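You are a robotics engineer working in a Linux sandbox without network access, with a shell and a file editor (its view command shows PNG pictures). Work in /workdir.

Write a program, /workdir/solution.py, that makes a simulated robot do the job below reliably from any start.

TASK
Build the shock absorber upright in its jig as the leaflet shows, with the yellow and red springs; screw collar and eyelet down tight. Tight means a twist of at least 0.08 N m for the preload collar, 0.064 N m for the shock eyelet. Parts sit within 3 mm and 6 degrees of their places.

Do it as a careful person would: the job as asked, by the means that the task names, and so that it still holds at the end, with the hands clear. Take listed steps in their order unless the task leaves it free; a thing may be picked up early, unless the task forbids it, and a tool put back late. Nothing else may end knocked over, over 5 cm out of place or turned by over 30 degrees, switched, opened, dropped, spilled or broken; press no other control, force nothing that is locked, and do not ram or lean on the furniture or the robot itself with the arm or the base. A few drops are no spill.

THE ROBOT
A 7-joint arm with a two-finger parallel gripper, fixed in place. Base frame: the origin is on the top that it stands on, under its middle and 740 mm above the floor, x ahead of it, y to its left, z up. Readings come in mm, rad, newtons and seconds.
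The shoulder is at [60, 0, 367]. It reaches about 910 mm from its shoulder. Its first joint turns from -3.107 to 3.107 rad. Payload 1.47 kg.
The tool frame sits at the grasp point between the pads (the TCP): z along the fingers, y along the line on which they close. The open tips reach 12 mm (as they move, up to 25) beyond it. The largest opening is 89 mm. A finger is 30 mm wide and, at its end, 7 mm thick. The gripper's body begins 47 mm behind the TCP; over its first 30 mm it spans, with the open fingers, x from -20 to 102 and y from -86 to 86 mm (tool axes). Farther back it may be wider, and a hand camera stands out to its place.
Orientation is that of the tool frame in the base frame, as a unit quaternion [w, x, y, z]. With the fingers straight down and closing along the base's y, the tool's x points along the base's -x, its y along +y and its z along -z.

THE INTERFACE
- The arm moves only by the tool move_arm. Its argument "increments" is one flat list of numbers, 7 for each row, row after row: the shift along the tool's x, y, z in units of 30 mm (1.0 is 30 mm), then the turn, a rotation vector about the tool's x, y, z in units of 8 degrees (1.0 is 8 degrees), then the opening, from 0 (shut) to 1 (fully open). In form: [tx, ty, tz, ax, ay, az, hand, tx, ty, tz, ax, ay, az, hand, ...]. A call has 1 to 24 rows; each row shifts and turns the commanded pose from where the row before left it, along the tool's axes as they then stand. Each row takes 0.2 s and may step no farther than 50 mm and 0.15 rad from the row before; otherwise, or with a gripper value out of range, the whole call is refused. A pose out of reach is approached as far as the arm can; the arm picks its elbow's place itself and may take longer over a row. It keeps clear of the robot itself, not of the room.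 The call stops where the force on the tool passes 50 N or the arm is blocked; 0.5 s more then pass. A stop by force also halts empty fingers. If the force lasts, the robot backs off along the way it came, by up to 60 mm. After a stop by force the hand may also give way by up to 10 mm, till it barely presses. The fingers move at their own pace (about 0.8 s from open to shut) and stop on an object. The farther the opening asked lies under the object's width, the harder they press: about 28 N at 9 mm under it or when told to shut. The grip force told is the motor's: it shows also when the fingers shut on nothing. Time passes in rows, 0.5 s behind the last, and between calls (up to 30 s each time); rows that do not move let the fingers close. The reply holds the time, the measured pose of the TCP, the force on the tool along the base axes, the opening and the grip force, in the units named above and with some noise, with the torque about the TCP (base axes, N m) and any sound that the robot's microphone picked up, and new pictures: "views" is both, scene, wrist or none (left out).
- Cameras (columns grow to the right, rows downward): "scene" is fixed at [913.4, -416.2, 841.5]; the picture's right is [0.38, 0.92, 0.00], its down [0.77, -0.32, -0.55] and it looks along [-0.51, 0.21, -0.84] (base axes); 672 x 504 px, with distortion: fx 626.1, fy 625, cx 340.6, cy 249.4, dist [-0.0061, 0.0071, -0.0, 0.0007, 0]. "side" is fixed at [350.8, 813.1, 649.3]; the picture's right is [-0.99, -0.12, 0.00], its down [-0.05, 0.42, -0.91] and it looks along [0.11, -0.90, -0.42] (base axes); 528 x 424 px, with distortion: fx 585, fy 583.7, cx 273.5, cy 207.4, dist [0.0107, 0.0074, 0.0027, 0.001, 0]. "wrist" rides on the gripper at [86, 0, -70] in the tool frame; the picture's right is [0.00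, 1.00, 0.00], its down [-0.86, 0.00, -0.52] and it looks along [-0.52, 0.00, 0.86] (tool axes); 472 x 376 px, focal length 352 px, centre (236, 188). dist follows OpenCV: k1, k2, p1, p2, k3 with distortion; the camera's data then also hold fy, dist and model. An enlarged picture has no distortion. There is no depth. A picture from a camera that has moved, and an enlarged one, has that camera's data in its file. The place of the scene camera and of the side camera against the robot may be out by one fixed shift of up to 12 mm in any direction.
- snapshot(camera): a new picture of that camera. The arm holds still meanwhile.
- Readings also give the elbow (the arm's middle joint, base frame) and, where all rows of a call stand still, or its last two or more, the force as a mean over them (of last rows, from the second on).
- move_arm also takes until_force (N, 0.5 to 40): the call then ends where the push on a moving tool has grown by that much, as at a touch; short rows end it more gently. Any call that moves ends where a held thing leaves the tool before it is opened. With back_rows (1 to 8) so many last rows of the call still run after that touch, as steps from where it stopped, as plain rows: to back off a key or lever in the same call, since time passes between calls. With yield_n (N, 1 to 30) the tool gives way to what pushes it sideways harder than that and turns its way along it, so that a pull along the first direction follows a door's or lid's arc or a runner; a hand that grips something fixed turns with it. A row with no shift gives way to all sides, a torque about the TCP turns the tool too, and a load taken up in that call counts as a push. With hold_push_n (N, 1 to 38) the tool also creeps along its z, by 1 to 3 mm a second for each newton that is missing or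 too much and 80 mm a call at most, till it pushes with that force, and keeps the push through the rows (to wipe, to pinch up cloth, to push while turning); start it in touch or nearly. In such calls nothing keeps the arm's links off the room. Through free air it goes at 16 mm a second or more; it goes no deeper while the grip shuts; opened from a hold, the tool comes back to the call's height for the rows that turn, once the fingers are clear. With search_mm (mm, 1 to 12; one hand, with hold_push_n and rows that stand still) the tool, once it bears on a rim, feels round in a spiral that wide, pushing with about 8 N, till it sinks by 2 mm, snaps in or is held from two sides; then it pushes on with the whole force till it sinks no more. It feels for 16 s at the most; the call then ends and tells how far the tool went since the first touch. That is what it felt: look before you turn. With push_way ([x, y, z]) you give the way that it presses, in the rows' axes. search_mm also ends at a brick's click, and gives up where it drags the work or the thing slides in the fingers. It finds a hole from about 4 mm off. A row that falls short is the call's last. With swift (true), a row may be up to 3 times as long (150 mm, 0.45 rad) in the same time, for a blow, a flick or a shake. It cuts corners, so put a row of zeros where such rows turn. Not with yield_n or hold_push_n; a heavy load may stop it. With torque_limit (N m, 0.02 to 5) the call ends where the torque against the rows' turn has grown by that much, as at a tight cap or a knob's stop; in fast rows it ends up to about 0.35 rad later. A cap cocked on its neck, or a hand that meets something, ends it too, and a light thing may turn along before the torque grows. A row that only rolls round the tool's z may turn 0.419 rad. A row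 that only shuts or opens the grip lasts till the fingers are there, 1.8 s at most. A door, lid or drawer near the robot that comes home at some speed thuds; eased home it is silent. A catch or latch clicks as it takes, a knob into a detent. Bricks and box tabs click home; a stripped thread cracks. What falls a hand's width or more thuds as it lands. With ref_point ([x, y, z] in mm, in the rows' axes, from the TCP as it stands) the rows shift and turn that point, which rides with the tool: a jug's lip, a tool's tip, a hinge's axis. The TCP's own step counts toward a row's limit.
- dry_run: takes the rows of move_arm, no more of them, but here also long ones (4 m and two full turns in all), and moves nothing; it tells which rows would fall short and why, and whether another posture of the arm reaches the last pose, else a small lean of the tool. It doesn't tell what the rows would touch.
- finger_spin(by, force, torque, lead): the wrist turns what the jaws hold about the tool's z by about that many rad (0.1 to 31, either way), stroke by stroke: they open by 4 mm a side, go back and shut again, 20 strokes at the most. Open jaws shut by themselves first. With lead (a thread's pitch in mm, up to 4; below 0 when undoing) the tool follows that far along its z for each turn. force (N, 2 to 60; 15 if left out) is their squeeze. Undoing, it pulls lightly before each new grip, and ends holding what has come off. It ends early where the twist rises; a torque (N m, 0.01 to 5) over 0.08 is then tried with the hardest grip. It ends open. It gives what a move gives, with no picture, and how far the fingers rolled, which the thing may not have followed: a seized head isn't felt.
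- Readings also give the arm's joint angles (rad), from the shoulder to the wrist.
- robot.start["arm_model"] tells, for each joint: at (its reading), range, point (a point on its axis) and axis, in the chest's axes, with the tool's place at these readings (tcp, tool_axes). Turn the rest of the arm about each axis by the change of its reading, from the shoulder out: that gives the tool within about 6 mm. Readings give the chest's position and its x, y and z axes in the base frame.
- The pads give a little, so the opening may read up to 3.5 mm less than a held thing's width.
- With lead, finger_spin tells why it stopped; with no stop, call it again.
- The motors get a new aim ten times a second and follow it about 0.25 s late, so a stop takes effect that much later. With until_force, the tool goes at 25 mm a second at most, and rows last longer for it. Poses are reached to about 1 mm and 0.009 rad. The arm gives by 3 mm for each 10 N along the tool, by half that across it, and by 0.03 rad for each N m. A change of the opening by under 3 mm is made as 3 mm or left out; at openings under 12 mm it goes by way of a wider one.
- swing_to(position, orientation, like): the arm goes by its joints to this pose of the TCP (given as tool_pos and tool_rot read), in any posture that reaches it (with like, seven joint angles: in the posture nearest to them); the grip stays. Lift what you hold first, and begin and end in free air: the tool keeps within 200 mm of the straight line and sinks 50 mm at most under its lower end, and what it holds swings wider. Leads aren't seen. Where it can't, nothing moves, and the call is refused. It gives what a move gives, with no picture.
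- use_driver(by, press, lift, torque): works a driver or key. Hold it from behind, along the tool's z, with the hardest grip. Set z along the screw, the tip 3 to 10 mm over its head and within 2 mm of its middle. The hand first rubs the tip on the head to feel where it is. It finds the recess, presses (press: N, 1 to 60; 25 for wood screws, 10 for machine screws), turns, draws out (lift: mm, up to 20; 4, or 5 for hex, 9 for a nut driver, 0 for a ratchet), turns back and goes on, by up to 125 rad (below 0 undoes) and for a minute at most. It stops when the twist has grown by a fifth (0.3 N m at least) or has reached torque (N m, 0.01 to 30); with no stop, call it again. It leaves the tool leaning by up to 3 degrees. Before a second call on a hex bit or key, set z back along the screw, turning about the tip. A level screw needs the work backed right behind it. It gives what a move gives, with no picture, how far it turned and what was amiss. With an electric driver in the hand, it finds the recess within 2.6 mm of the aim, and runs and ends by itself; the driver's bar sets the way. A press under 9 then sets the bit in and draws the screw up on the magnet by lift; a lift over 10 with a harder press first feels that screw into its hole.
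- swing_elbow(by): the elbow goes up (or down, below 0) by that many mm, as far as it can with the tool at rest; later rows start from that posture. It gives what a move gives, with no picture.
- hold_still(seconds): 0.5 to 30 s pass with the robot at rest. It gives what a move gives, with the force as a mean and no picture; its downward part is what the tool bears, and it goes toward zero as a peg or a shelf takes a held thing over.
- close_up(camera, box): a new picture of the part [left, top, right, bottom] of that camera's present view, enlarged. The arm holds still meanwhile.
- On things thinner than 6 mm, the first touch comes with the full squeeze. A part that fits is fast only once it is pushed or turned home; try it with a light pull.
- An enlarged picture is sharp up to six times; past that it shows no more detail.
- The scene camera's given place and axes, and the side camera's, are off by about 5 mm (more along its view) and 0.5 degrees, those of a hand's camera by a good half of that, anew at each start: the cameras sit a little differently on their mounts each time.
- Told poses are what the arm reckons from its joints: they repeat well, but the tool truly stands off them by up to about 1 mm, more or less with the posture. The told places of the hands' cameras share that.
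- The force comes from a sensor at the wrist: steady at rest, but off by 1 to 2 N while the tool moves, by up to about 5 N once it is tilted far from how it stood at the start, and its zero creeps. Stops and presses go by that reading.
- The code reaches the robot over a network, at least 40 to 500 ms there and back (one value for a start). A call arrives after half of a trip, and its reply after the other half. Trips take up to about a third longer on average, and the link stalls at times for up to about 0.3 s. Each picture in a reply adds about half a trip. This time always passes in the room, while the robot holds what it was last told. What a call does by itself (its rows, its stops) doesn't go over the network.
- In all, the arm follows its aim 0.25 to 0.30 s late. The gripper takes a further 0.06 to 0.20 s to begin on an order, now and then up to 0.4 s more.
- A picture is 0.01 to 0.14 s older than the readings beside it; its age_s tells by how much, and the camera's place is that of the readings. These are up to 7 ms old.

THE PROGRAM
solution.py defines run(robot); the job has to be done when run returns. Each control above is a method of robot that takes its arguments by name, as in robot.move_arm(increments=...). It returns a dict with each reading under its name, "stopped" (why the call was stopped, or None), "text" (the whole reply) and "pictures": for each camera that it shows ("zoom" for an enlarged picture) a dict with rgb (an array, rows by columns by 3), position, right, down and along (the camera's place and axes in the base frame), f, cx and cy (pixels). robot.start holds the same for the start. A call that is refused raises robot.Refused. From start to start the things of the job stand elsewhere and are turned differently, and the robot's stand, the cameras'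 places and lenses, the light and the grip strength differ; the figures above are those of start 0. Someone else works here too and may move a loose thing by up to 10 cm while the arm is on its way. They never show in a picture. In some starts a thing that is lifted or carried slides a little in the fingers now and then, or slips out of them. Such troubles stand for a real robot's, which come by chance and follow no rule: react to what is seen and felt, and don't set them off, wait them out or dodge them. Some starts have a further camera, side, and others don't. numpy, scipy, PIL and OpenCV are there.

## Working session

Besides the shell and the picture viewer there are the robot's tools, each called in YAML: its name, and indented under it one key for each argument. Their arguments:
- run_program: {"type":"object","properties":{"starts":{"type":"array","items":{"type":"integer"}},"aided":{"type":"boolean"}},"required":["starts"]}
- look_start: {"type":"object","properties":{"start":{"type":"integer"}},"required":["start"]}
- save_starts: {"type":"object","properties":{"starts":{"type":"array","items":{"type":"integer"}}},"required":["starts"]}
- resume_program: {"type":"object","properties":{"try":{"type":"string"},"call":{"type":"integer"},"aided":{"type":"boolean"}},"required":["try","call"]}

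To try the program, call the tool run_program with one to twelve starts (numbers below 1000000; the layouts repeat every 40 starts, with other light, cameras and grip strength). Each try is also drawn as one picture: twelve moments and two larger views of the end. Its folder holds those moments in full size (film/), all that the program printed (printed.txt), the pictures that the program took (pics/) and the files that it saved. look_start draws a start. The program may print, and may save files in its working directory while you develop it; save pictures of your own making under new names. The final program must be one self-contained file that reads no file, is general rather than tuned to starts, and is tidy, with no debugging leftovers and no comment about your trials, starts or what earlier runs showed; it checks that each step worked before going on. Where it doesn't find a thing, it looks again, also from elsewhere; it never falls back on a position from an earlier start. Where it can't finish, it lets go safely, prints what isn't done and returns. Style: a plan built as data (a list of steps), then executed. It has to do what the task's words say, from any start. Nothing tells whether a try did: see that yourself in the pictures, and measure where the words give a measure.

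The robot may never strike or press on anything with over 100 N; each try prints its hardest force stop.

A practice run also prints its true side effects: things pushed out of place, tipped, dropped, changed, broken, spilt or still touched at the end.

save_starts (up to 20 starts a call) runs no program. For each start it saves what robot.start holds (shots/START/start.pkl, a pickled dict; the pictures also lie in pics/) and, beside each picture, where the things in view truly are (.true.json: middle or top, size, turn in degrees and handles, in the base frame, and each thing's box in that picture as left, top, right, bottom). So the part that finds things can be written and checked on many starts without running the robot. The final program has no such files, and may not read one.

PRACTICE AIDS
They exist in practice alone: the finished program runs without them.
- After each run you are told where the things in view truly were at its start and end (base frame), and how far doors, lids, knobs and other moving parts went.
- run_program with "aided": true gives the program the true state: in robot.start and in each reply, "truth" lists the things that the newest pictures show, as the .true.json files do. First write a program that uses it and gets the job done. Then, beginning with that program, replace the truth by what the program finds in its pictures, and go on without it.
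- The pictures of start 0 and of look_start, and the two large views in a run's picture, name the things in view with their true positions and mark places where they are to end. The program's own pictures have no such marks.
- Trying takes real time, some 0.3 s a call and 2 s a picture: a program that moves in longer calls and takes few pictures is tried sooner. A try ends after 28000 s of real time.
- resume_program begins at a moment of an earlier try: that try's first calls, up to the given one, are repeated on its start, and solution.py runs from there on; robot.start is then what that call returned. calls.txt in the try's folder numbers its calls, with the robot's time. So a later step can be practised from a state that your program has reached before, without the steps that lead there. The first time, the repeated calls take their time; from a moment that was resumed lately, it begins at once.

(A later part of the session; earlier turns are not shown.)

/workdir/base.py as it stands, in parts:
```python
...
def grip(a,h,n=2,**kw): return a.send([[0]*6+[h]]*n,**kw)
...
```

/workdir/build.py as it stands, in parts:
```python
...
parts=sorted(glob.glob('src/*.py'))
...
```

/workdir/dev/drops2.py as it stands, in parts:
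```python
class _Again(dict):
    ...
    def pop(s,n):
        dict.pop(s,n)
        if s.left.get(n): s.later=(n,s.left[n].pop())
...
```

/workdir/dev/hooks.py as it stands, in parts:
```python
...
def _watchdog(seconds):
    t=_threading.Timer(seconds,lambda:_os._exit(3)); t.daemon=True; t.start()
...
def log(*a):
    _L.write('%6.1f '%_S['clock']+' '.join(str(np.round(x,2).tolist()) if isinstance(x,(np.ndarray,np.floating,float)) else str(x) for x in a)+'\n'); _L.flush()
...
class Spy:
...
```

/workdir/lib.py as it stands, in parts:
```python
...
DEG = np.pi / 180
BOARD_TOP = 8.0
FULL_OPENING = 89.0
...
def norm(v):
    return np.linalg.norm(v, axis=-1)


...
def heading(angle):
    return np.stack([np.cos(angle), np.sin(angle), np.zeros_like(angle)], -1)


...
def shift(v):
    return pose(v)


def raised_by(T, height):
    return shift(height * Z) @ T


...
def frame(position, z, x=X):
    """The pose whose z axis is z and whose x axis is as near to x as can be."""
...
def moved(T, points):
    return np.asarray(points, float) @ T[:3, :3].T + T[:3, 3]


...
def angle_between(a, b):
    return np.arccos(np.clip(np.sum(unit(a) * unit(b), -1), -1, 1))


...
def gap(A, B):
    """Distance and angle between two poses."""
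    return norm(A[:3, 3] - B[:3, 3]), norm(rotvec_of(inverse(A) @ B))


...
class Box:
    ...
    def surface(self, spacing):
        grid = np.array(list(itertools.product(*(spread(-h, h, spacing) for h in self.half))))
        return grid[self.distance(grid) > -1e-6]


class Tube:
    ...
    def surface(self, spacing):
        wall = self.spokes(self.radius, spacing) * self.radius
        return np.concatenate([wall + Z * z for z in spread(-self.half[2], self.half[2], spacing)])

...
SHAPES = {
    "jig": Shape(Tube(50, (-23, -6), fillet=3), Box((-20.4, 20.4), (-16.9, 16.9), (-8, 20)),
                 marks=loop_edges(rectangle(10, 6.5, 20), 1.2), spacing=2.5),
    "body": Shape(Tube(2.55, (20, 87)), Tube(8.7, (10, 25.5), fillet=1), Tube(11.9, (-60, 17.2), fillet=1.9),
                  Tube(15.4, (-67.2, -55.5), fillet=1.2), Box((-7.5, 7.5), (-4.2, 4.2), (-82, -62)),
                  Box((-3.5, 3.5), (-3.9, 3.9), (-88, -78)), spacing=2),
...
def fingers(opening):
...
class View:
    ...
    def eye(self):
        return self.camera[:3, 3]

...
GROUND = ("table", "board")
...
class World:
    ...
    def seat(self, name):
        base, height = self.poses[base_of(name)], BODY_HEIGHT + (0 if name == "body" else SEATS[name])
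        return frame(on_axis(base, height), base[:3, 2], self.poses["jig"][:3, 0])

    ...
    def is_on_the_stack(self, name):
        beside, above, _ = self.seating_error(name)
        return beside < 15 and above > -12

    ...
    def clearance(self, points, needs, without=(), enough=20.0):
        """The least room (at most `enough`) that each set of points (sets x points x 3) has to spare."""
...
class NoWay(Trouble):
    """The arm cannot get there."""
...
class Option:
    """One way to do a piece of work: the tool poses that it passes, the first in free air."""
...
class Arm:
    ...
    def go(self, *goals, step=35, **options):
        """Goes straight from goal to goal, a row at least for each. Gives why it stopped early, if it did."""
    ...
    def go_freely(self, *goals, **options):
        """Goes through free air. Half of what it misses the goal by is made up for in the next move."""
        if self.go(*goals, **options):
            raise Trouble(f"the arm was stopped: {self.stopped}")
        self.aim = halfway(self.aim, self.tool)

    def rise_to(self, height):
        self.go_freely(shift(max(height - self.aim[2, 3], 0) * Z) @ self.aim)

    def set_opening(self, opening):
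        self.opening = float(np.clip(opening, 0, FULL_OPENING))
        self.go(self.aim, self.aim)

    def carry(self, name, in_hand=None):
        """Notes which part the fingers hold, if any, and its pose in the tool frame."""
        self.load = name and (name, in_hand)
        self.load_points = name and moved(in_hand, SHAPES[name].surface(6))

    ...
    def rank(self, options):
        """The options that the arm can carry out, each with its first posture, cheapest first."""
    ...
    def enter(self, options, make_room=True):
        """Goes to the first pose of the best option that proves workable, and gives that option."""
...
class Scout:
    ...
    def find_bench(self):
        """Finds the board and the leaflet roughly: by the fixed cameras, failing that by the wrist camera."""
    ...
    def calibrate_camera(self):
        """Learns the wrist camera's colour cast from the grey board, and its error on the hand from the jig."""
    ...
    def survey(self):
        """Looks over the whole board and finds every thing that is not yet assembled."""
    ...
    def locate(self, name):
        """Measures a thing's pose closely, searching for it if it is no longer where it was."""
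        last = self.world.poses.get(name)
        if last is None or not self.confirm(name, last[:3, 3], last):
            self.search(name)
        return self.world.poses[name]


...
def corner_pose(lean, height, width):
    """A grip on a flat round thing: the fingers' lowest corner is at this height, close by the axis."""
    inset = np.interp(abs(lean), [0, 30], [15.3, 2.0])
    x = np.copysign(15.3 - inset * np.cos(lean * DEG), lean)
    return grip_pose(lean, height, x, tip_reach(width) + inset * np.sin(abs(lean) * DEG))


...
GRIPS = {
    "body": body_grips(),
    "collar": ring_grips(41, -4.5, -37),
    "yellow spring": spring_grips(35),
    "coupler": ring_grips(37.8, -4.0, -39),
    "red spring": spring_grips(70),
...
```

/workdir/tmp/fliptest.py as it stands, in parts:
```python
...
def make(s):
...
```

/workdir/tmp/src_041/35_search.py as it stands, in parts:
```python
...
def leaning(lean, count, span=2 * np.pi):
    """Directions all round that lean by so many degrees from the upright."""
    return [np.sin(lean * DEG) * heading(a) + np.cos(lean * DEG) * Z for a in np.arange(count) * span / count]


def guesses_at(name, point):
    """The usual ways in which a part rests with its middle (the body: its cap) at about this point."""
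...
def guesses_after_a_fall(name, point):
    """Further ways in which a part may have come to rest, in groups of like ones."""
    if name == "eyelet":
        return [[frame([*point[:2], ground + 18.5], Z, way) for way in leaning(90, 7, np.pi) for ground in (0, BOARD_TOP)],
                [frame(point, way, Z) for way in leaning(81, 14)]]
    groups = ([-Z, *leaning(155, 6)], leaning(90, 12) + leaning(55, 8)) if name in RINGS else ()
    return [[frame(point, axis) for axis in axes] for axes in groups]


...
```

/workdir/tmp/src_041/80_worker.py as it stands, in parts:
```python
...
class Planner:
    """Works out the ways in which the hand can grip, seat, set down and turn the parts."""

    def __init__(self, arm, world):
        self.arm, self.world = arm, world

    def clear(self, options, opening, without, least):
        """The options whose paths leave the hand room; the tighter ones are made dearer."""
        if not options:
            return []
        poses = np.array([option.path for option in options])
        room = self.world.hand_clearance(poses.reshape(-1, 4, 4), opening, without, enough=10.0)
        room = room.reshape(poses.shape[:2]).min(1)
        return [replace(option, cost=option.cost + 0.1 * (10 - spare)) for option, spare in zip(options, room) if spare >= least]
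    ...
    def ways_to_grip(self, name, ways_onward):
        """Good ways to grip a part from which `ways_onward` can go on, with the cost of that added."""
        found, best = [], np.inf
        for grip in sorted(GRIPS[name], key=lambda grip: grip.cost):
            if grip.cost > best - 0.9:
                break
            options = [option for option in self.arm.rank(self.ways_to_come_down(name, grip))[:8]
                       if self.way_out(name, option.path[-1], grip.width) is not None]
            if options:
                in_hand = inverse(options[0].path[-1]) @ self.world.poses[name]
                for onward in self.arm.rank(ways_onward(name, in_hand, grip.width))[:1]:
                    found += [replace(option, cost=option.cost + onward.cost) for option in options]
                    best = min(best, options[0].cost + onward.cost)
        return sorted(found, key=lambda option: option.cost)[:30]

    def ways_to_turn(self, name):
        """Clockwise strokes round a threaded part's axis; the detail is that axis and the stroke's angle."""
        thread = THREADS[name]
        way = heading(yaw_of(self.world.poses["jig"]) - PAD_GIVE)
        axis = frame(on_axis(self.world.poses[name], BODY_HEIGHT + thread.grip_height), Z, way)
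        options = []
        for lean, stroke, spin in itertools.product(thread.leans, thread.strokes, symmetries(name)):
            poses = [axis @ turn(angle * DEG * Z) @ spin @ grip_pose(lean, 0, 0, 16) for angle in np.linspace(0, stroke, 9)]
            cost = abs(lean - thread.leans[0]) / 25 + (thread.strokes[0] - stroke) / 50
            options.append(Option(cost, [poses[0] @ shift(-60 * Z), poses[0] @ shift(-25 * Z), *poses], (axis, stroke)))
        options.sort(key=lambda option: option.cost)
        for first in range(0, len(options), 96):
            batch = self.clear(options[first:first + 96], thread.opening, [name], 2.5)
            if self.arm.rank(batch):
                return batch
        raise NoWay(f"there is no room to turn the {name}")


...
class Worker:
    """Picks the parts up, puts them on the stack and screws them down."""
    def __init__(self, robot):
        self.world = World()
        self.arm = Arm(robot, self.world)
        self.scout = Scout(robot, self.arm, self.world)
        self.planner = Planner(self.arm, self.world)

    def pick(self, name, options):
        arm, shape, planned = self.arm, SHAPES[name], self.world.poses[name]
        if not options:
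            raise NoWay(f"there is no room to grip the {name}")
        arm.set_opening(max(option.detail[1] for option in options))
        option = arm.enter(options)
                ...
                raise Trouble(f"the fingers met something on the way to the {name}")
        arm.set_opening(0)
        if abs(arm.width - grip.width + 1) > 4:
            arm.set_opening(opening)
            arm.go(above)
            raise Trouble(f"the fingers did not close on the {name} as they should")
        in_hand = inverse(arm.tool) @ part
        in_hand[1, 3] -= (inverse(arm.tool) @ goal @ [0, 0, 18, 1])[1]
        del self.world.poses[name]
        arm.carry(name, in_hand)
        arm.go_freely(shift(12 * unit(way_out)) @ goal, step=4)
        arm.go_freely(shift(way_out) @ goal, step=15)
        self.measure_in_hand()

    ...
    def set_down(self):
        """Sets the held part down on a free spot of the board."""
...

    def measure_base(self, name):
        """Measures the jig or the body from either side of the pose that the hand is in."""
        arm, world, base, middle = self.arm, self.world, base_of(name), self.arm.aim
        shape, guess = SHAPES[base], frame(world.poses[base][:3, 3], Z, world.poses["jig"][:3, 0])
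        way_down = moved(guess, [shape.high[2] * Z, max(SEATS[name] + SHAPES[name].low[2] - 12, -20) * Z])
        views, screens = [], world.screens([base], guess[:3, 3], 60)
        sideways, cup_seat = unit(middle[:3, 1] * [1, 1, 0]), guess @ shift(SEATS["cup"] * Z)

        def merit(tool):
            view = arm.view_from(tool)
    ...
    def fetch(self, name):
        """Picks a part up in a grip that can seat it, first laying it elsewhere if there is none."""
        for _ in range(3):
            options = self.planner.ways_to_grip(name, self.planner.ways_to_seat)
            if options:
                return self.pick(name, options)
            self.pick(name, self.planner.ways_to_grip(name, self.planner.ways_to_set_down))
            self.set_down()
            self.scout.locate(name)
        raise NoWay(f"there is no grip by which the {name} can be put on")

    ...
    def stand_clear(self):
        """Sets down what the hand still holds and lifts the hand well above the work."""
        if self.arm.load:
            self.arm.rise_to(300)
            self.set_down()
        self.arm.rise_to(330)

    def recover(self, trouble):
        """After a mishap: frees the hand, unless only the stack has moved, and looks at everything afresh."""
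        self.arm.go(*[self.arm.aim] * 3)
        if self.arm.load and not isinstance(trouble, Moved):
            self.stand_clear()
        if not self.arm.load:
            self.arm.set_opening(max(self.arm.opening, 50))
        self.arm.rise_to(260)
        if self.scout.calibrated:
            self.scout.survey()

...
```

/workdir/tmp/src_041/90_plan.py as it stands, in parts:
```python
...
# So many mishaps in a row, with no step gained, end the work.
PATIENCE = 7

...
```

```bash
cd /workdir && cat tmp/fliptest.py | head -40; cat tmp/t7.py; ls; ls tries 2>/dev/null | tail -3; cat lg.sh; cat src/25_models.py; sed -n 1,200p src/20_shapes.py | grep -n "def \|^class "
```

```text
import sys; sys.path.insert(0,'.')
from off import *
from tools import lp,truth
import types
NAMES={'shock jig':'jig','shock body':'body','preload collar':'collar','short spring':'yellow spring','spring coupler':'coupler','long red spring':'red spring','spring cup':'cup','shock eyelet':'eyelet','long green spring':'green spring','shock kit board':'board','shock leaflet':'leaflet'}
def make(s):
    T={NAMES.get(k,k):v for k,v in truth(s).items()}
    w=Worker(types.SimpleNamespace(start=lp('shots/%d/start.pkl'%s))); P=w.world.poses
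    B=board_of(T); w.world.place_board(B); P.update(jig=B@JIG_HOME,leaflet=B@shift([0,215,0]))
    for n in LOOSE:
        if n in T: P[n]=pose(T[n]['centre'])
    P['eyelet']=frame(P['eyelet'][:3,3],X,Y) if 'eyelet' in P else pose([0,0,-100])
    P['body']=w.world.seat('body'); w.world.stack.append('body')
    return w
lean=lambda g: round(np.degrees(np.arctan2(-g.tool[2,0],-g.tool[2,2])))
if __name__=='__main__':
  for s in range(int(sys.argv[1]),12,2):
    w=make(s); P=w.world.poses; line='%2d'%s
    for n in ('collar','cup'):
        if n not in P: continue
        t0=time.time(); keep=P[n]; p=P[n][:3,3]
        P[n]=frame([p[0],p[1],14.5],-Z)
        r=w.planner.ways_to_grip(n,w.planner.ways_to_seat); line+=' | %s seat %d'%(n,len(r))
        r=w.planner.ways_to_grip(n,w.planner.ways_to_set_down); line+=' down %d'%len(r)
        if r:
            g=r[0].detail[0]; ih=inverse(r[0].path[-1])@P[n]
            o=w.arm.rank(w.planner.ways_to_set_down(n,ih,g.width))[0]; Q=o.path[-1]@ih
            line+=' lean %d amiss %.0f'%(lean(g),np.degrees(angle_between(Q[:3,2],Z)))
            P[n]=frame(Q[:3,3],Q[:3,2]*[1,1,0])
            r=w.planner.ways_to_grip(n,w.planner.ways_to_seat); line+=' edge %d'%len(r)
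            if r: line+=' lean %d c%.1f'%(lean(r[0].detail[0]),r[0].cost)
        P[n]=keep; line+=' %.0fs'%(time.time()-t0)
    print(line,flush=True)
import sys; sys.path.insert(0,'.'); sys.path.insert(0,'tmp')
from fliptest import *
__import__('signal').alarm(550)
seed=int(sys.argv[1]); rng=np.random.default_rng(seed); t0=time.time()
S=SHAPES['eyelet'].surface(2)
while time.time()-t0<330:
    s=int(rng.integers(0,39))
    if s==19: continue
    w=make(s); W=w.world; P=W.poses; B=P['board']
    for n in ('collar','yellow spring','coupler','red spring','cup'): P[n]=W.seat(n); W.stack.append(n)
    P['green spring']=B@shift([210,60,43]); P.pop('eyelet')
    kind=rng.choice(['flat','rim','up'],p=[.55,.35,.1]); where=rng.choice(['edge','green','jig','fit'])
    a=rng.uniform(0,6.28)
    R={'flat':frame([0,0,0],heading(a)-0.08*Z,np.cross(Z,heading(a))),'rim':frame([0,0,0],heading(a)+0.15*Z,Z),'up':frame([0,0,0],Z,heading(a))}[kind]
    for _ in range(200):
        b=rng.uniform(0,6.28)
        c={'edge':[rng.uniform(-200,200),rng.choice([-1,1])*rng.uniform(150,175)],'green':[210,60]+heading(b)[:2]*rng.uniform(20,45),'jig':[0,35]+heading(b)[:2]*rng.uniform(25,75),'fit':[-198,-76]+heading(b)[:2]*rng.uniform(0,50)}[where]
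        T=shift(moved(B,[*c,60]))@R
        for k in range(130):
            if W.clearance(moved(T,S)[None],np.zeros(len(S)))[0]<0.5: break
            T=raised_by(T,-0.5)
        low=moved(T,S)[:,2].min()
        if min(abs(low),abs(low-8),abs(low-22) if where=='jig' else 9)<1.2: break
    else: continue
    P['eyelet']=T
    r=w.planner.ways_to_grip('eyelet',w.planner.ways_to_seat); how='seat'
    if not r: r=w.planner.ways_to_grip('eyelet',w.planner.ways_to_set_down); how='down'
    print(s,kind,where,np.round(c).tolist(),'z %.0f'%T[2,3],'NONE' if not r else '%s w%d c%.1f'%(how,r[0].detail[0].width,r[0].cost),'reach %.0f'%norm(T[:2,3]),flush=True)
base.py
build.py
dev
fv.py
lg.sh
lib.py
off.py
par.sh
pics
plan_test.py
runs
shots
show.sh
solution.py
src
start0
tmp
tools.py
tw.sh
#!/bin/bash
# lg.sh run [from] [to]: the log without the raw calls
sed -n "/${2:-.}/,/${3:-END}/p" runs/$1/log.txt | grep -v -E "^ *[0-9.]+ +(${HIDE:-#|view|dry|twist})" | grep -v -E '>> (measure_in_hand|confirm|ways_to|measure_base)' | sed -e 's/ax\[/[/; s/, /,/g; s/^ *//; s/  */ /g' | cut -c1-${W:-170}
# ---------------------------------------------------------------- the things of the job
# Each part has its origin in its middle and its z axis up as it stands in the finished shock.

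EYE = frame([0, 0, 8], Y)
SHAPES = {
    "jig": Shape(Tube(50, (-23, -6), fillet=3), Box((-20.4, 20.4), (-16.9, 16.9), (-8, 20)),
                 marks=loop_edges(rectangle(10, 6.5, 20), 1.2), spacing=2.5),
    "body": Shape(Tube(2.55, (20, 87)), Tube(8.7, (10, 25.5), fillet=1), Tube(11.9, (-60, 17.2), fillet=1.9),
                  Tube(15.4, (-67.2, -55.5), fillet=1.2), Box((-7.5, 7.5), (-4.2, 4.2), (-82, -62)),
                  Box((-3.5, 3.5), (-3.9, 3.9), (-88, -78)), spacing=2),
    "collar": Shape(Tube(14.25, (-6.2, 6.4), bore=12.5, fillet=0.4), Tube(20.6, (-6.5, 2.1), bore=13.3)),
    "yellow spring": Spring(35, 5, "yellow"),
    "coupler": Shape(Tube(14.15, (-6.8, 6.8), bore=12.5, fillet=0.4), Tube(18.9, (-3.5, 3.5), bore=13.3)),
    "red spring": Spring(70, 8, "red"),
    "green spring": Spring(70, 8, "green"),
    "cup": Shape(Tube(8.85, (-6.7, 6.6), bore=3.65, fillet=0.4), Tube(14, (-7, 0), bore=5),
                 Tube(18.9, (-2.3, 4), bore=6, fillet=0.8)),
    "eyelet": Shape(Tube(6.35, (-18.5, -1.5), bore=2.9), Tube(10.5, (-4.3, 4.3), fillet=0.4, place=EYE),
                    marks=joined(loop_edges(moved(EYE, Tube.spokes(4.8, 1.2) * 4.8 + Z * z), 2) for z in (4.9, -4.9)),
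                    spacing=1.2),
    "board": Shape(Box((-280, 280), (-150, 150), (0, BOARD_TOP)), spacing=12),
    "leaflet": Shape(Box((-210, 210), (0, 4), (0, 297), turn([-27 * DEG, 0, 0])), spacing=12),
    "fittings": Shape(*[Box((x - 6, x + 6), (-76 + side * 12.5, -76 + side * 21), (BOARD_TOP, 24))
                        for x in (-174, -223) for side in (1, -1)],
                      *[Tube(3.5, (BOARD_TOP, 20), place=shift([x, -85, 0])) for x in (120, 200)],
                      Box((192, 208), (-93, -77), (BOARD_TOP, 11))),
    "back wall": Shape(Box((-900, 1500), (490, 700), (0, 2000)), Tube(40, (0, 230), place=shift([-545, 455, 0])),
                       Tube(50, (0, 180), place=shift([530, 440, 0]))),
    "end wall": Shape(Box((-800, -590), (-600, 700), (0, 2000))),
    "table": Shape(Box((-2000, 2000), (-2000, 2000), (-200, 0))),
    "stand": Shape(Box((-137, 137), (-127, 227), (62, 107)), Tube(115, (0, 70), place=shift([0, 50, 0])),
                   Tube(68, (100, 430), place=shift([60, 0, 0])), Tube(40, (100, 1200), place=shift([-100, 175, 0]))),
}


def tip_reach(opening):
    """How far the fingertips stand out beyond the TCP."""
    return np.sqrt(55 ** 2 - (opening / 2 - 9) ** 2) - 29.4


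@functools.lru_cache(64)
def fingers(opening):
    inner, tip = opening / 2, tip_reach(opening)
    solids = []
    for side in (1, -1):
        solids += [Box((-15.3, 15.3), (side * inner, side * (inner + 7)), (tip - 39, tip)),
                   Box((-9, 9), (side * (inner + 7), side * (inner + 13)), (tip - 42, tip - 7)),
                   Box((-14, 14), (side * (inner + 1), side * (inner + 17)), (tip - 56, tip - 39))]
    return Shape(*solids)


@functools.lru_cache(64)
def hand_points(opening):
    """Points all over the hand (tool frame), each with the room that it needs."""
    links = []
    for side in (1, -1):
        knuckle = (0, side * (opening / 2 + 9), tip_reach(opening) - 47)
        elbow = (0, side * (46 + 0.39 * opening), np.interp(opening, [0, 45, 89], [-45, -52, -65]))
        links += [bar(knuckle, elbow, 16, 14, X), bar(elbow, (0, side * 40, -88), 16, 14, X),
                  bar(knuckle, (0, side * (14 + 0.27 * opening), -50), 13, 28, X)]
    housing = Shape(*links, Box((-28, 28), (-51, 51), (-85, -46)), Box((-30, 30), (-51, 51), (-125, -85)),
                    Box((-37, 37), (-47, 47), (-162, -125)), Tube(42, (-200, -160)),
                    Box((-56, -30), (-17, 17), (-122, -79)), bar((35, 0, -120), (84, 0, -94), 12, 12, Y),
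                    bar((100.5, 0, -96), (86.5, 0, -69), 27, 34, Y))
    tips, rest = fingers(opening).surface(4.5), housing.surface(7)
    rest = rest[housing.distance(rest) > -1]
    return np.vstack([tips, rest]), np.r_[np.zeros(len(tips)), np.full(len(rest), 1.5)]


3:def slab_span(start, way, half):
9:def circle_span(start, way, radius):
18:def spread(low, high, spacing):
22:def line_edges(a, b, spacing, weight=1.0):
30:def loop_edges(corners, spacing):
34:def rectangle(half_x, half_y, z):
38:def joined(pieces):
42:class Box:
43:    def __init__(self, x, y, z, place=np.eye(4)):
48:    def distance(self, points):
52:    def blocks(self, start, way):
56:    def edges(self, eye, spacing):
61:    def surface(self, spacing):
66:class Tube:
69:    def __init__(self, radius, z, bore=0.0, fillet=0.6, place=np.eye(4)):
74:    def distance(self, points):
78:    def blocks(self, start, way):
88:    def edges(self, eye, spacing):
111:    def surface(self, spacing):
116:    def spokes(radius, spacing):
120:def bar(a, b, wide, thick, across):
126:class Shape:
129:    def __init__(self, *solids, marks=None, spacing=1.6):
136:    def distance(self, points):
139:    def hides(self, points, eye):
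146:    def surface(self, spacing):
149:    def outline(self, eye):
160:class Spring(Shape):
164:    def __init__(self, length, coils, colour):
```

```bash
cd /workdir && python3 - <<'EOF'
import re
p='src/80_worker.py'; s=open(p).read()
s=s.replace('''    """Works out the ways in which the hand can grip, seat, set down and turn the parts."""

    def __init__(self, arm, world):
        self.arm, self.world = arm, world
''','''    """Works out the ways in which the hand can grip, seat, set down, drag and turn the parts."""

    def __init__(self, arm, world):
        self.arm, self.world = arm, world
        self.unfit_grips = set()
''')
s=s.replace('''        for grip in sorted(GRIPS[name], key=lambda grip: grip.cost):
''','''        for grip in sorted((grip for grip in GRIPS[name] if grip not in self.unfit_grips), key=lambda grip: grip.cost):
''')
s=s.replace('''    def ways_to_turn(self, name):
''','''    def ways_to_drag(self, name):
        """Ways to draw a part into the open under the tips of the shut fingers."""
        middle, points = self.world.poses[name][:3, 3], moved(self.world.poses[name], SHAPES[name].surface(4))
        top = points[norm((points - middle)[:, :2]) < 20, 2].max()
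        underfoot = GROUND if points[:, 2].min() > BOARD_TOP / 2 else ("table",)
        ways = 45 * heading(np.arange(0, 360, 30) * DEG)
        room = sum(self.world.clearance(points + share * ways[:, None], np.zeros(len(points)), [name, *underfoot], 30.0)
                   for share in (0.3, 0.6, 1))
        costs = norm(middle + ways - self.world.poses["board"][:3, 3]) / 150 - room / 30
        options = []
        for k, bearing, lean in itertools.product(np.argsort(costs)[:3], range(0, 360, 30), (0, -25, 25)):
            tool = frame([*middle[:2], 0], Z, heading(bearing * DEG)) @ corner_pose(lean, top, 0)
            options.append(Option(costs[k] + abs(lean) / 50, [raised_by(tool, 75), raised_by(tool, 10), tool, shift(ways[k]) @ tool]))
        return self.clear(options, 0, [name], 1.0)

    def ways_to_turn(self, name):
''')
s=s.replace('''        self.planner = Planner(self.arm, self.world)

    def pick(self, name, options):
        arm, shape, planned = self.arm, SHAPES[name], self.world.poses[name]
        if not options:
            raise NoWay(f"there is no room to grip the {name}")
''','''        self.planner = Planner(self.arm, self.world)
        self.grip = None

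    def pick(self, name, options):
        arm, shape, planned = self.arm, SHAPES[name], self.world.poses[name]
''')
s=s.replace('''        del self.world.poses[name]
        arm.carry(name, in_hand)
''','''        del self.world.poses[name]
        self.grip = grip
        arm.carry(name, in_hand)
''')
s=s.replace('''    def measure_base(self, name):
''','''    def drag(self, name):
        """Draws a part that cannot be gripped where it lies into the open, pressing lightly on its top."""
        arm, options = self.arm, self.planner.ways_to_drag(name)
        if not options or self.world.is_on_the_stack(name):
            raise NoWay(f"there is no room to grip the {name}")
        arm.set_opening(0)
        _, near, touch, end = arm.enter(options).path
        way = shift((end - touch)[:3, 3])
        if not arm.go(near, step=5, until_force=4):
            arm.go(raised_by(touch, -4), step=1, until_force=4)
        arm.go(raised_by(arm.aim, -1), way @ raised_by(arm.aim, -1), step=3, until_force=15)
        self.world.poses[name] = way @ self.world.poses[name]
        arm.go_freely(raised_by(arm.aim, 75), step=15)
        arm.set_opening(FULL_OPENING)

    def measure_base(self, name):
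''')
s=s.replace('''        """Picks a part up in a grip that can seat it, first laying it elsewhere if there is none."""
        for _ in range(3):
            options = self.planner.ways_to_grip(name, self.planner.ways_to_seat)
            if options:
                return self.pick(name, options)
            self.pick(name, self.planner.ways_to_grip(name, self.planner.ways_to_set_down))
            self.set_down()
            self.scout.locate(name)
''','''        """Picks a part up in a grip that can seat it, first laying or drawing it elsewhere if there is none."""
        for _ in range(4):
            options = self.planner.ways_to_grip(name, self.planner.ways_to_seat)
            if options:
                return self.pick(name, options)
            options = self.planner.ways_to_grip(name, self.planner.ways_to_set_down)
            if options:
                self.pick(name, options)
                self.set_down()
            else:
                self.drag(name)
            self.scout.locate(name)
''')
s=s.replace('''        self.arm.go(*[self.arm.aim] * 3)
        if self.arm.load and not isinstance(trouble, Moved):
''','''        self.arm.go(*[self.arm.aim] * 3)
        if self.arm.load and isinstance(trouble, NoWay) and self.grip.cost > 1.5:
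            self.planner.unfit_grips.add(self.grip)
        if self.arm.load and not isinstance(trouble, Moved):
''')
open(p,'w').write(s)
p='src/35_search.py'; s=open(p).read()
s=s.replace('''                [frame(point, way, Z) for way in leaning(81, 14)]]
''','''                [frame(point, way, Z) for way in leaning(81, 14)],
                [T for aside in itertools.product((-10, 0, 10), (-10, 0, 10), (6, 14))
                 for T in guesses_at(name, point * [1, 1, 0] + aside)]]
''')
open(p,'w').write(s)
p='src/90_plan.py'; s=open(p).read()
s=s.replace('PATIENCE = 7','PATIENCE = 10')
open(p,'w').write(s)
EOF
diff -r tmp/src_041 src | grep -c '^>' ; python3 build.py
cat > tmp/t8.py <<'EOF'
import sys; sys.path.insert(0,'.'); sys.path.insert(0,'tmp')
from fliptest import *
__import__('signal').alarm(400)
seed=int(sys.argv[1]); rng=np.random.default_rng(seed); t0=time.time(); n=0
while time.time()-t0<240:
    s=int(rng.integers(0,39))
    if s==19: continue
    w=make(s); W=w.world; P=W.poses; B=P['board']
    name=str(rng.choice(['eyelet','eyelet','eyelet','cup','coupler']))
    S=SHAPES[name].surface(2)
    for m in ('collar','yellow spring','coupler','red spring','cup','eyelet'):
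        if m==name: break
        P[m]=W.seat(m); W.stack.append(m)
    P['green spring']=B@shift([210,60,43]); P.pop(name,None)
    kind=rng.choice(['flat','rim'],p=[.6,.4]); where=rng.choice(['edge','green','jig','fit'])
    a=rng.uniform(0,6.28)
    R={'flat':frame([0,0,0],heading(a)-0.08*Z,np.cross(Z,heading(a))),'rim':frame([0,0,0],heading(a)+0.15*Z,Z)}[kind] if name=='eyelet' else np.eye(4)
    for _ in range(200):
        b=rng.uniform(0,6.28)
        c={'edge':[rng.uniform(-200,200),rng.choice([-1,1])*rng.uniform(150,185)],'green':[210,60]+heading(b)[:2]*rng.uniform(20,45),'jig':[0,35]+heading(b)[:2]*rng.uniform(25,75),'fit':[-198,-76]+heading(b)[:2]*rng.uniform(0,50)}[where]
        T=shift(moved(B,[*c,60]))@R
        for k in range(130):
            if W.clearance(moved(T,S)[None],np.zeros(len(S)))[0]<0.5: break
            T=raised_by(T,-0.5)
        low=moved(T,S)[:,2].min()
        if min(abs(low),abs(low-8),abs(low-22) if where=='jig' else 9)<1.2: break
    else: continue
    P[name]=T; n+=1
    if w.planner.ways_to_grip(name,w.planner.ways_to_seat) or w.planner.ways_to_grip(name,w.planner.ways_to_set_down): continue
    t1=time.time(); r=w.arm.rank(w.planner.ways_to_drag(name)); line='NONE'
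    if r:
        way=(r[0].path[-1]-r[0].path[-2])[:3,3]; P[name]=shift(way)@T
        line='drag %s lean %.0f c%.1f %.1fs then %d'%(np.round(B[:3,:3].T@way)[:2].tolist(),np.degrees(angle_between(r[0].path[0][:3,2],-Z)),r[0].cost,time.time()-t1,len(w.planner.ways_to_grip(name,w.planner.ways_to_seat) or w.planner.ways_to_grip(name,w.planner.ways_to_set_down)))
    print(s,name,kind,where,np.round(c).tolist(),'z %.0f'%T[2,3],line,flush=True)
print('cases',n)
EOF
(OMP_NUM_THREADS=1 python3 tmp/t8.py 1 > tmp/o1.txt 2>&1 &  OMP_NUM_THREADS=1 python3 tmp/t8.py 2 > tmp/o2.txt 2>&1; wait); cat tmp/o1.txt tmp/o2.txt | tail -40
```

```text
49
29 eyelet rim jig [57.0, 37.0] z 31 drag [45.0, -0.0] lean 25 c0.9 1.7s then 1
3 eyelet flat green [244.0, 54.0] z 14 NONE
0 eyelet rim jig [-32.0, 72.0] z 31 drag [-32.0, 32.0] lean 25 c0.9 1.3s then 6
1 eyelet flat green [235.0, 89.0] z 14 drag [23.0, 39.0] lean 0 c3.7 1.2s then 10
32 eyelet flat green [198.0, 20.0] z 14 drag [-23.0, -39.0] lean 25 c1.4 1.2s then 14
cases 33
32 eyelet flat green [216.0, 23.0] z 14 NONE
27 eyelet flat fit [-185.0, -79.0] z 14 drag [0.0, 45.0] lean 0 c2.0 1.7s then 2
22 eyelet flat fit [-197.0, -76.0] z 14 drag [0.0, 45.0] lean 0 c1.6 1.6s then 8
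26 eyelet rim fit [-197.0, -71.0] z 18 drag [0.0, 45.0] lean 0 c1.1 1.5s then 3
3 eyelet rim jig [45.0, 39.0] z 32 drag [45.0, -0.0] lean 25 c2.8 1.3s then 3
23 eyelet rim fit [-240.0, -75.0] z 18 drag [-45.0, 0.0] lean 25 c1.2 1.3s then 0
32 eyelet flat jig [34.0, 72.0] z 28 drag [39.0, 22.0] lean 25 c0.9 1.7s then 8
cases 40
```

```bash
cd /workdir && sed -i 's/range(0, 360, 30), (0, -25, 25)):\n            tool = frame(\[\*middle/X/' src/80_worker.py && python3 - <<'EOF'
p='src/80_worker.py'; s=open(p).read()
s=s.replace("range(0, 360, 30), (0, -25, 25)):","range(0, 360, 30), (0, -25, 25, -45)):")
open(p,'w').write(s)
EOF
cat > dev/dragtest.py <<'EOF'
def run(robot):
    _watchdog(1500)
    rng=np.random.default_rng(int(np.asarray(robot.start['pictures']['scene']['rgb']).sum()))
    w=Worker(Spy(robot))
    try:
        w.scout.find_bench(); w.scout.calibrate_camera(); w.scout.survey()
        orig=w.planner.ways_to_drag
        for name in ('eyelet','eyelet','cup','coupler','collar'):
            lean=int(rng.choice([0,25,45]))
            w.planner.ways_to_drag=lambda n: [o for o in orig(n) if abs(np.degrees(angle_between(o.path[0][:3,2],-Z))-lean)<3]
            try:
                a=w.scout.locate(name).copy(); w.scout.handled.add(name)
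                log('>> drag',name,lean); w.drag(name); e=w.world.poses[name].copy(); b=w.scout.locate(name)
                print(name,lean,'moved %.0f off %.0f tilt %.0f'%(gap(a,b)[0],gap(e,b)[0],np.degrees(gap(a,b)[1])))
            except Trouble as t:
                print(name,lean,'TROUBLE',t); w.arm.rise_to(200); w.arm.set_opening(89)
        w.stand_clear()
    except Exception:
        print('CRASH',traceback.format_exc()[-600:])
EOF
python3 build.py dev/hooks.py dev/dragtest.py
```

```text
(no output)
```

run_program:
  starts: [1,2,3,4]
  aided: true

```text
start 1: the program ran to its end; ended at 489 s after 284 calls; force stops 0; side effects: none; picture: runs/043_start1/film.png
truly, at the start (base frame, mm): shock body middle [678.0, 186.0, 26.0], turned -90.0 degrees; short spring middle [415.0, 274.0, 22.0], turned -87.0 degrees; spring coupler middle [519.0, -21.0, 15.0], turned -38.0 degrees; long red spring middle [295.0, -12.0, 43.0], turned 62.0 degrees; spring cup middle [334.0, 251.0, 15.0], turned -134.0 degrees; preload collar middle [764.0, 254.0, 15.0], turned -180.0 degrees; shock eyelet middle [422.0, 15.0, 14.0], turned 43.0 degrees; long green spring middle [290.0, 50.0, 43.0], turned 180.0 degrees; shock kit board middle [500.0, 110.0, 12.0], turned 180.0 degrees
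truly, at the end (base frame, mm): shock body middle [678.0, 186.0, 26.0], turned -90.0 degrees; short spring middle [415.0, 274.0, 22.0], turned -87.0 degrees; spring coupler middle [524.0, -21.0, 15.0], turned -36.0 degrees; long red spring middle [295.0, -12.0, 43.0], turned 62.0 degrees; spring cup middle [334.0, 254.0, 15.0], turned -134.0 degrees; preload collar middle [733.0, 275.0, 11.0], turned -139.0 degrees; shock eyelet middle [422.0, 77.0, 14.0], turned 7.0 degrees; shock kit board middle [500.0, 110.0, 12.0], turned 180.0 degrees; shock jig middle [500.0, 75.0, 28.0], turned 180.0 degrees
eyelet 0 moved 3 off 45 tilt 179
eyelet 0 moved 63 off 35 tilt 34
cup 45 moved 3 off 42 tilt 3
coupler 25 moved 5 off 40 tilt 0
collar 45 moved 38 off 9 tilt 13

start 2: the program ran to its end; ended at 293 s after 179 calls; force stops 0; side effects: none; picture: runs/043_start2/film.png
truly, at the start (base frame, mm): shock body middle [611.0, -348.0, 26.0], turned -135.0 degrees; short spring middle [644.0, -293.0, 26.0], turned 48.0 degrees; spring coupler middle [315.0, -343.0, 15.0], turned -35.0 degrees; long red spring middle [575.0, -233.0, 43.0], turned 24.0 degrees; spring cup middle [277.0, -115.0, 15.0], turned -36.0 degrees; preload collar middle [534.0, -161.0, 14.0], turned 27.0 degrees; shock eyelet middle [317.0, -47.0, 14.0], turned -107.0 degrees; shock leaflet middle [222.0, -473.0, 133.0], turned 139.0 degrees; shock jig middle [407.0, -300.0, 28.0], turned 135.0 degrees; long green spring middle [240.0, -170.0, 43.0], turned 135.0 degrees; shock kit board middle [431.0, -276.0, 12.0], turned 135.0 degrees
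truly, at the end (base frame, mm): shock body middle [611.0, -348.0, 26.0], turned -135.0 degrees; short spring middle [644.0, -293.0, 26.0], turned 48.0 degrees; spring coupler middle [316.0, -343.0, 15.0], turned -40.0 degrees; long red spring middle [575.0, -233.0, 43.0], turned 24.0 degrees; spring cup middle [277.0, -115.0, 15.0], turned -37.0 degrees; preload collar middle [534.0, -161.0, 14.0], turned 27.0 degrees; shock eyelet middle [316.0, -47.0, 14.0], turned -107.0 degrees; shock kit board middle [431.0, -276.0, 12.0], turned 135.0 degrees; shock jig middle [407.0, -300.0, 28.0], turned 135.0 degrees
eyelet 0 TROUBLE there is no room to grip the eyelet
eyelet 45 TROUBLE there is no room to grip the eyelet
cup 45 moved 1 off 45 tilt 2
coupler 45 moved 2 off 44 tilt 0
collar 25 moved 1 off 45 tilt 3

start 3: the program ran to its end; ended at 401 s after 238 calls; force stops 0; side effects: none; picture: runs/043_start3/film.png
truly, at the start (base frame, mm): shock body middle [578.0, 136.0, 26.0], turned -90.0 degrees; short spring middle [518.0, -102.0, 22.0], turned 75.0 degrees; spring coupler middle [280.0, 73.0, 15.0], turned 159.0 degrees; long red spring middle [444.0, 188.0, 43.0], turned -83.0 degrees; spring cup middle [269.0, -43.0, 15.0], turned -46.0 degrees; preload collar middle [321.0, 200.0, 15.0], turned -41.0 degrees; shock eyelet middle [166.0, 219.0, 10.0], turned 58.0 degrees; shock jig middle [400.0, 25.0, 28.0], turned 180.0 degrees; shock kit board middle [400.0, 60.0, 12.0], turned 180.0 degrees; shock leaflet middle [416.0, -253.0, 133.0], turned -177.0 degrees; long green spring middle [190.0, 0.0, 43.0], turned 180.0 degrees
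truly, at the end (base frame, mm): shock body middle [578.0, 136.0, 26.0], turned -90.0 degrees; short spring middle [518.0, -102.0, 22.0], turned 75.0 degrees; spring coupler middle [295.0, 83.0, 15.0], turned 156.0 degrees; long red spring middle [444.0, 188.0, 43.0], turned -83.0 degrees; spring cup middle [269.0, -43.0, 15.0], turned -46.0 degrees; preload collar middle [338.0, 177.0, 15.0], turned -45.0 degrees; shock eyelet middle [167.0, 223.0, 9.0], turned -2.0 degrees; shock kit board middle [400.0, 60.0, 12.0], turned 180.0 degrees; shock jig middle [400.0, 25.0, 28.0], turned 180.0 degrees; long green spring middle [190.0, 0.0, 43.0], turned 180.0 degrees
eyelet 45 moved 4 off 42 tilt 160
eyelet 0 TROUBLE there is no room to grip the eyelet
cup 25 moved 0 off 45 tilt 5
coupler 25 moved 18 off 27 tilt 3
collar 45 moved 29 off 17 tilt 2

start 4: the program ran to its end; ended at 457 s after 257 calls; force stops 0; side effects: none; picture: runs/043_start4/film.png
truly, at the start (base frame, mm): shock body middle [678.0, 136.0, 26.0], turned -90.0 degrees; short spring middle [608.0, 225.0, 22.0], turned -148.0 degrees; spring coupler middle [564.0, -103.0, 11.0], turned -34.0 degrees; long red spring middle [695.0, -78.0, 43.0], turned 80.0 degrees; spring cup middle [368.0, 51.0, 15.0], turned 123.0 degrees; preload collar middle [650.0, 46.0, 15.0], turned -171.0 degrees; shock eyelet middle [448.0, 223.0, 8.0], turned 61.0 degrees; shock kit board middle [500.0, 60.0, 12.0], turned 180.0 degrees; long green spring middle [290.0, 0.0, 43.0], turned 180.0 degrees; shock jig middle [500.0, 25.0, 28.0], turned 180.0 degrees
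truly, at the end (base frame, mm): shock body middle [678.0, 136.0, 26.0], turned -90.0 degrees; short spring middle [608.0, 225.0, 22.0], turned -148.0 degrees; spring coupler middle [564.0, -103.0, 11.0], turned -34.0 degrees; long red spring middle [695.0, -78.0, 43.0], turned 80.0 degrees; spring cup middle [367.0, 47.0, 15.0], turned 131.0 degrees; preload collar middle [650.0, 48.0, 15.0], turned -166.0 degrees; shock eyelet middle [448.0, 223.0, 8.0], turned 62.0 degrees; shock jig middle [500.0, 25.0, 28.0], turned 180.0 degrees; shock kit board middle [500.0, 60.0, 12.0], turned 180.0 degrees; shock leaflet middle [540.0, -289.0, 133.0], turned -178.0 degrees; long green spring middle [290.0, 0.0, 43.0], turned 180.0 degrees
eyelet 25 moved 0 off 45 tilt 0
eyelet 0 moved 0 off 45 tilt 1
cup 45 moved 5 off 48 tilt 0
coupler 25 moved 0 off 45 tilt 1
collar 0 moved 2 off 46 tilt 2
```

```bash
cd /workdir && for r in 043_start4 043_start2; do grep -A14 '>> drag' runs/$r/log.txt | grep -E "drag|until_force" | sed -e 's/ q \[[^]]*\]//; s/, /,/g; s/  */ /g' | cut -c1-190; echo; done; sed -n '/>> drag eyelet/,$p' runs/043_start4/log.txt | grep -E "drag|until_force" | sed -e 's/ q \[[^]]*\]//; s/, /,/g; s/  */ /g' | cut -c1-200
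```

```text
 94.8 >> drag eyelet 25
 106.9 #62 move_ 14 {'until_force': 4} [449.8,223.6,56.7] F [-0.4,-0.5,-0.7] T [0.08,-0.02,-0.02] w 0.0 
 110.5 #63 move_ 14 {'until_force': 4} [450.0,223.7,44.5] F [-0.3,-0.1,1.5] T [0.01,-0.03,0.01] w 0.0 
 114.5 #64 move_ 16 {'until_force': 15} [448.9,269.0,42.0] F [-0.4,-0.3,-0.6] T [0.05,-0.01,-0.01] w 0.0 
 177.8 >> drag eyelet 0
 193.2 #108 move_ 13 {'until_force': 4} [447.8,223.7,52.8] F [0.0,-0.1,-0.1] T [0.01,0.0,0.0] w 0.0 
 197.1 #109 move_ 15 {'until_force': 4} [448.9,223.5,42.7] F [-0.1,-0.2,0.6] T [-0.01,-0.01,0.0] w 0.0 stopped in row 15: the force on the tool changed by as much as was asked; the commanded
 201.0 #110 move_ 16 {'until_force': 15} [447.9,268.9,41.3] F [-0.4,0.0,0.2] T [-0.01,-0.06,0.0] w 0.0 
 266.6 >> drag cup 45
 279.2 #154 move_ 13 {'until_force': 4} [372.8,58.5,61.5] F [-1.0,0.7,-1.2] T [-0.19,-0.05,0.12] w 0.0 
 283.1 #155 move_ 14 {'until_force': 4} [372.7,58.8,49.8] F [-1.0,0.7,-0.3] T [-0.27,0.03,0.1] w 0.0 stopped in row 14: the force on the tool changed by as much as was asked; the commanded p
 287.0 #156 move_ 16 {'until_force': 15} [411.0,80.6,48.2] F [-0.5,0.7,-1.3] T [-0.2,0.0,0.07] w 0.0 
 344.0 >> drag coupler 25
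 355.5 #200 move_ 13 {'until_force': 4} [564.6,-101.6,62.0] F [-0.8,0.2,-1.0] T [-0.06,-0.06,0.03] w 0.0 
 359.2 #201 move_ 15 {'until_force': 4} [565.2,-101.6,48.4] F [-0.9,0.7,-0.9] T [-0.12,-0.07,0.05] w 0.0 
 363.3 #202 move_ 16 {'until_force': 15} [542.3,-141.3,48.3] F [-0.5,0.1,-0.5] T [-0.03,-0.04,0.02] w 0.0 
 422.0 >> drag collar 0
 433.0 #246 move_ 13 {'until_force': 4} [650.0,46.6,56.2] F [0.2,-0.1,-0.1] T [0.0,0.04,-0.02] w 0.0 
 436.6 #247 move_ 14 {'until_force': 4} [650.8,46.8,46.0] F [-0.2,0.2,0.4] T [-0.05,-0.01,-0.02] w 0.0 stopped in row 14: the force on the tool changed by as much as was asked; the commanded
 440.6 #248 move_ 16 {'until_force': 15} [605.8,46.9,44.9] F [-0.4,-0.4,0.0] T [0.05,-0.05,-0.01] w 0.0 

 88.4 >> drag eyelet 0
 99.7 >> drag eyelet 45
 114.2 >> drag cup 45
 124.6 #73 move_ 14 {'until_force': 4} [284.1,-111.1,61.5] F [0.4,-1.2,1.7] T [0.22,-0.08,-0.15] w 0.0 
 128.2 #74 move_ 14 {'until_force': 4} [284.0,-110.9,49.7] F [0.5,-1.3,2.9] T [0.24,-0.08,-0.16] w 0.0 stopped in row 14: the force on the tool changed by as much as was asked; the commanded
 132.2 #75 move_ 17 {'until_force': 15} [322.7,-133.0,48.3] F [0.5,-1.5,1.6] T [0.23,-0.06,-0.18] w 0.0 
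 187.7 >> drag coupler 45
 198.6 #121 move_ 13 {'until_force': 4} [321.5,-338.8,61.6] F [0.5,-0.7,1.8] T [0.17,-0.08,-0.09] w 0.0 
 202.1 #122 move_ 14 {'until_force': 4} [321.7,-338.7,47.6] F [0.6,-1.0,1.5] T [0.18,-0.04,-0.13] w 0.0 
 206.0 #123 move_ 16 {'until_force': 15} [343.7,-377.4,46.5] F [0.2,-0.9,1.5] T [0.17,-0.09,-0.11] w 0.0 
 261.3 >> drag collar 25
 271.7 #168 move_ 13 {'until_force': 4} [533.9,-160.7,63.9] F [0.3,-0.9,0.9] T [0.17,0.01,-0.08] w 0.0 
 275.2 #169 move_ 14 {'until_force': 4} [533.6,-160.5,50.7] F [0.4,-0.6,1.1] T [0.13,0.03,-0.06] w 0.0 
 279.1 #170 move_ 16 {'until_force': 15} [572.3,-138.2,49.8] F [0.3,-0.6,0.8] T [0.12,0.02,-0.06] w 0.0 

 94.8 >> drag eyelet 25
 106.9 #62 move_ 14 {'until_force': 4} [449.8,223.6,56.7] F [-0.4,-0.5,-0.7] T [0.08,-0.02,-0.02] w 0.0 
 110.5 #63 move_ 14 {'until_force': 4} [450.0,223.7,44.5] F [-0.3,-0.1,1.5] T [0.01,-0.03,0.01] w 0.0 
 114.5 #64 move_ 16 {'until_force': 15} [448.9,269.0,42.0] F [-0.4,-0.3,-0.6] T [0.05,-0.01,-0.01] w 0.0 
 177.8 >> drag eyelet 0
 193.2 #108 move_ 13 {'until_force': 4} [447.8,223.7,52.8] F [0.0,-0.1,-0.1] T [0.01,0.0,0.0] w 0.0 
 197.1 #109 move_ 15 {'until_force': 4} [448.9,223.5,42.7] F [-0.1,-0.2,0.6] T [-0.01,-0.01,0.0] w 0.0 stopped in row 15: the force on the tool changed by as much as was asked; the commanded pose now 
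 201.0 #110 move_ 16 {'until_force': 15} [447.9,268.9,41.3] F [-0.4,0.0,0.2] T [-0.01,-0.06,0.0] w 0.0 
 266.6 >> drag cup 45
 279.2 #154 move_ 13 {'until_force': 4} [372.8,58.5,61.5] F [-1.0,0.7,-1.2] T [-0.19,-0.05,0.12] w 0.0 
 283.1 #155 move_ 14 {'until_force': 4} [372.7,58.8,49.8] F [-1.0,0.7,-0.3] T [-0.27,0.03,0.1] w 0.0 stopped in row 14: the force on the tool changed by as much as was asked; the commanded pose now li
 287.0 #156 move_ 16 {'until_force': 15} [411.0,80.6,48.2] F [-0.5,0.7,-1.3] T [-0.2,0.0,0.07] w 0.0 
 344.0 >> drag coupler 25
 355.5 #200 move_ 13 {'until_force': 4} [564.6,-101.6,62.0] F [-0.8,0.2,-1.0] T [-0.06,-0.06,0.03] w 0.0 
 359.2 #201 move_ 15 {'until_force': 4} [565.2,-101.6,48.4] F [-0.9,0.7,-0.9] T [-0.12,-0.07,0.05] w 0.0 
 363.3 #202 move_ 16 {'until_force': 15} [542.3,-141.3,48.3] F [-0.5,0.1,-0.5] T [-0.03,-0.04,0.02] w 0.0 
 422.0 >> drag collar 0
 433.0 #246 move_ 13 {'until_force': 4} [650.0,46.6,56.2] F [0.2,-0.1,-0.1] T [0.0,0.04,-0.02] w 0.0 
 436.6 #247 move_ 14 {'until_force': 4} [650.8,46.8,46.0] F [-0.2,0.2,0.4] T [-0.05,-0.01,-0.02] w 0.0 stopped in row 14: the force on the tool changed by as much as was asked; the commanded pose now 
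 440.6 #248 move_ 16 {'until_force': 15} [605.8,46.9,44.9] F [-0.4,-0.4,0.0] T [0.05,-0.05,-0.01] w 0.0 
```

```bash
cd /workdir && python3 - <<'EOF'
p='src/80_worker.py'; s=open(p).read()
old=s[s.index("        way = shift((end - touch)[:3, 3])"):s.index("        self.world.poses[name] = way @ self.world.poses[name]")]
new='''        way = shift((end - touch)[:3, 3])
        if not arm.go(near, step=5, until_force=4):
            arm.go(raised_by(touch, -4), step=2, until_force=4)
        arm.go(*[arm.aim] * 5, way @ arm.aim, step=3, hold_push_n=7, push_way=(-arm.aim[2, :3]).tolist())
        arm.aim = arm.tool
'''
s=s.replace(old,new); open(p,'w').write(s)
EOF
python3 build.py dev/hooks.py dev/dragtest.py
```

```text
(no output)
```

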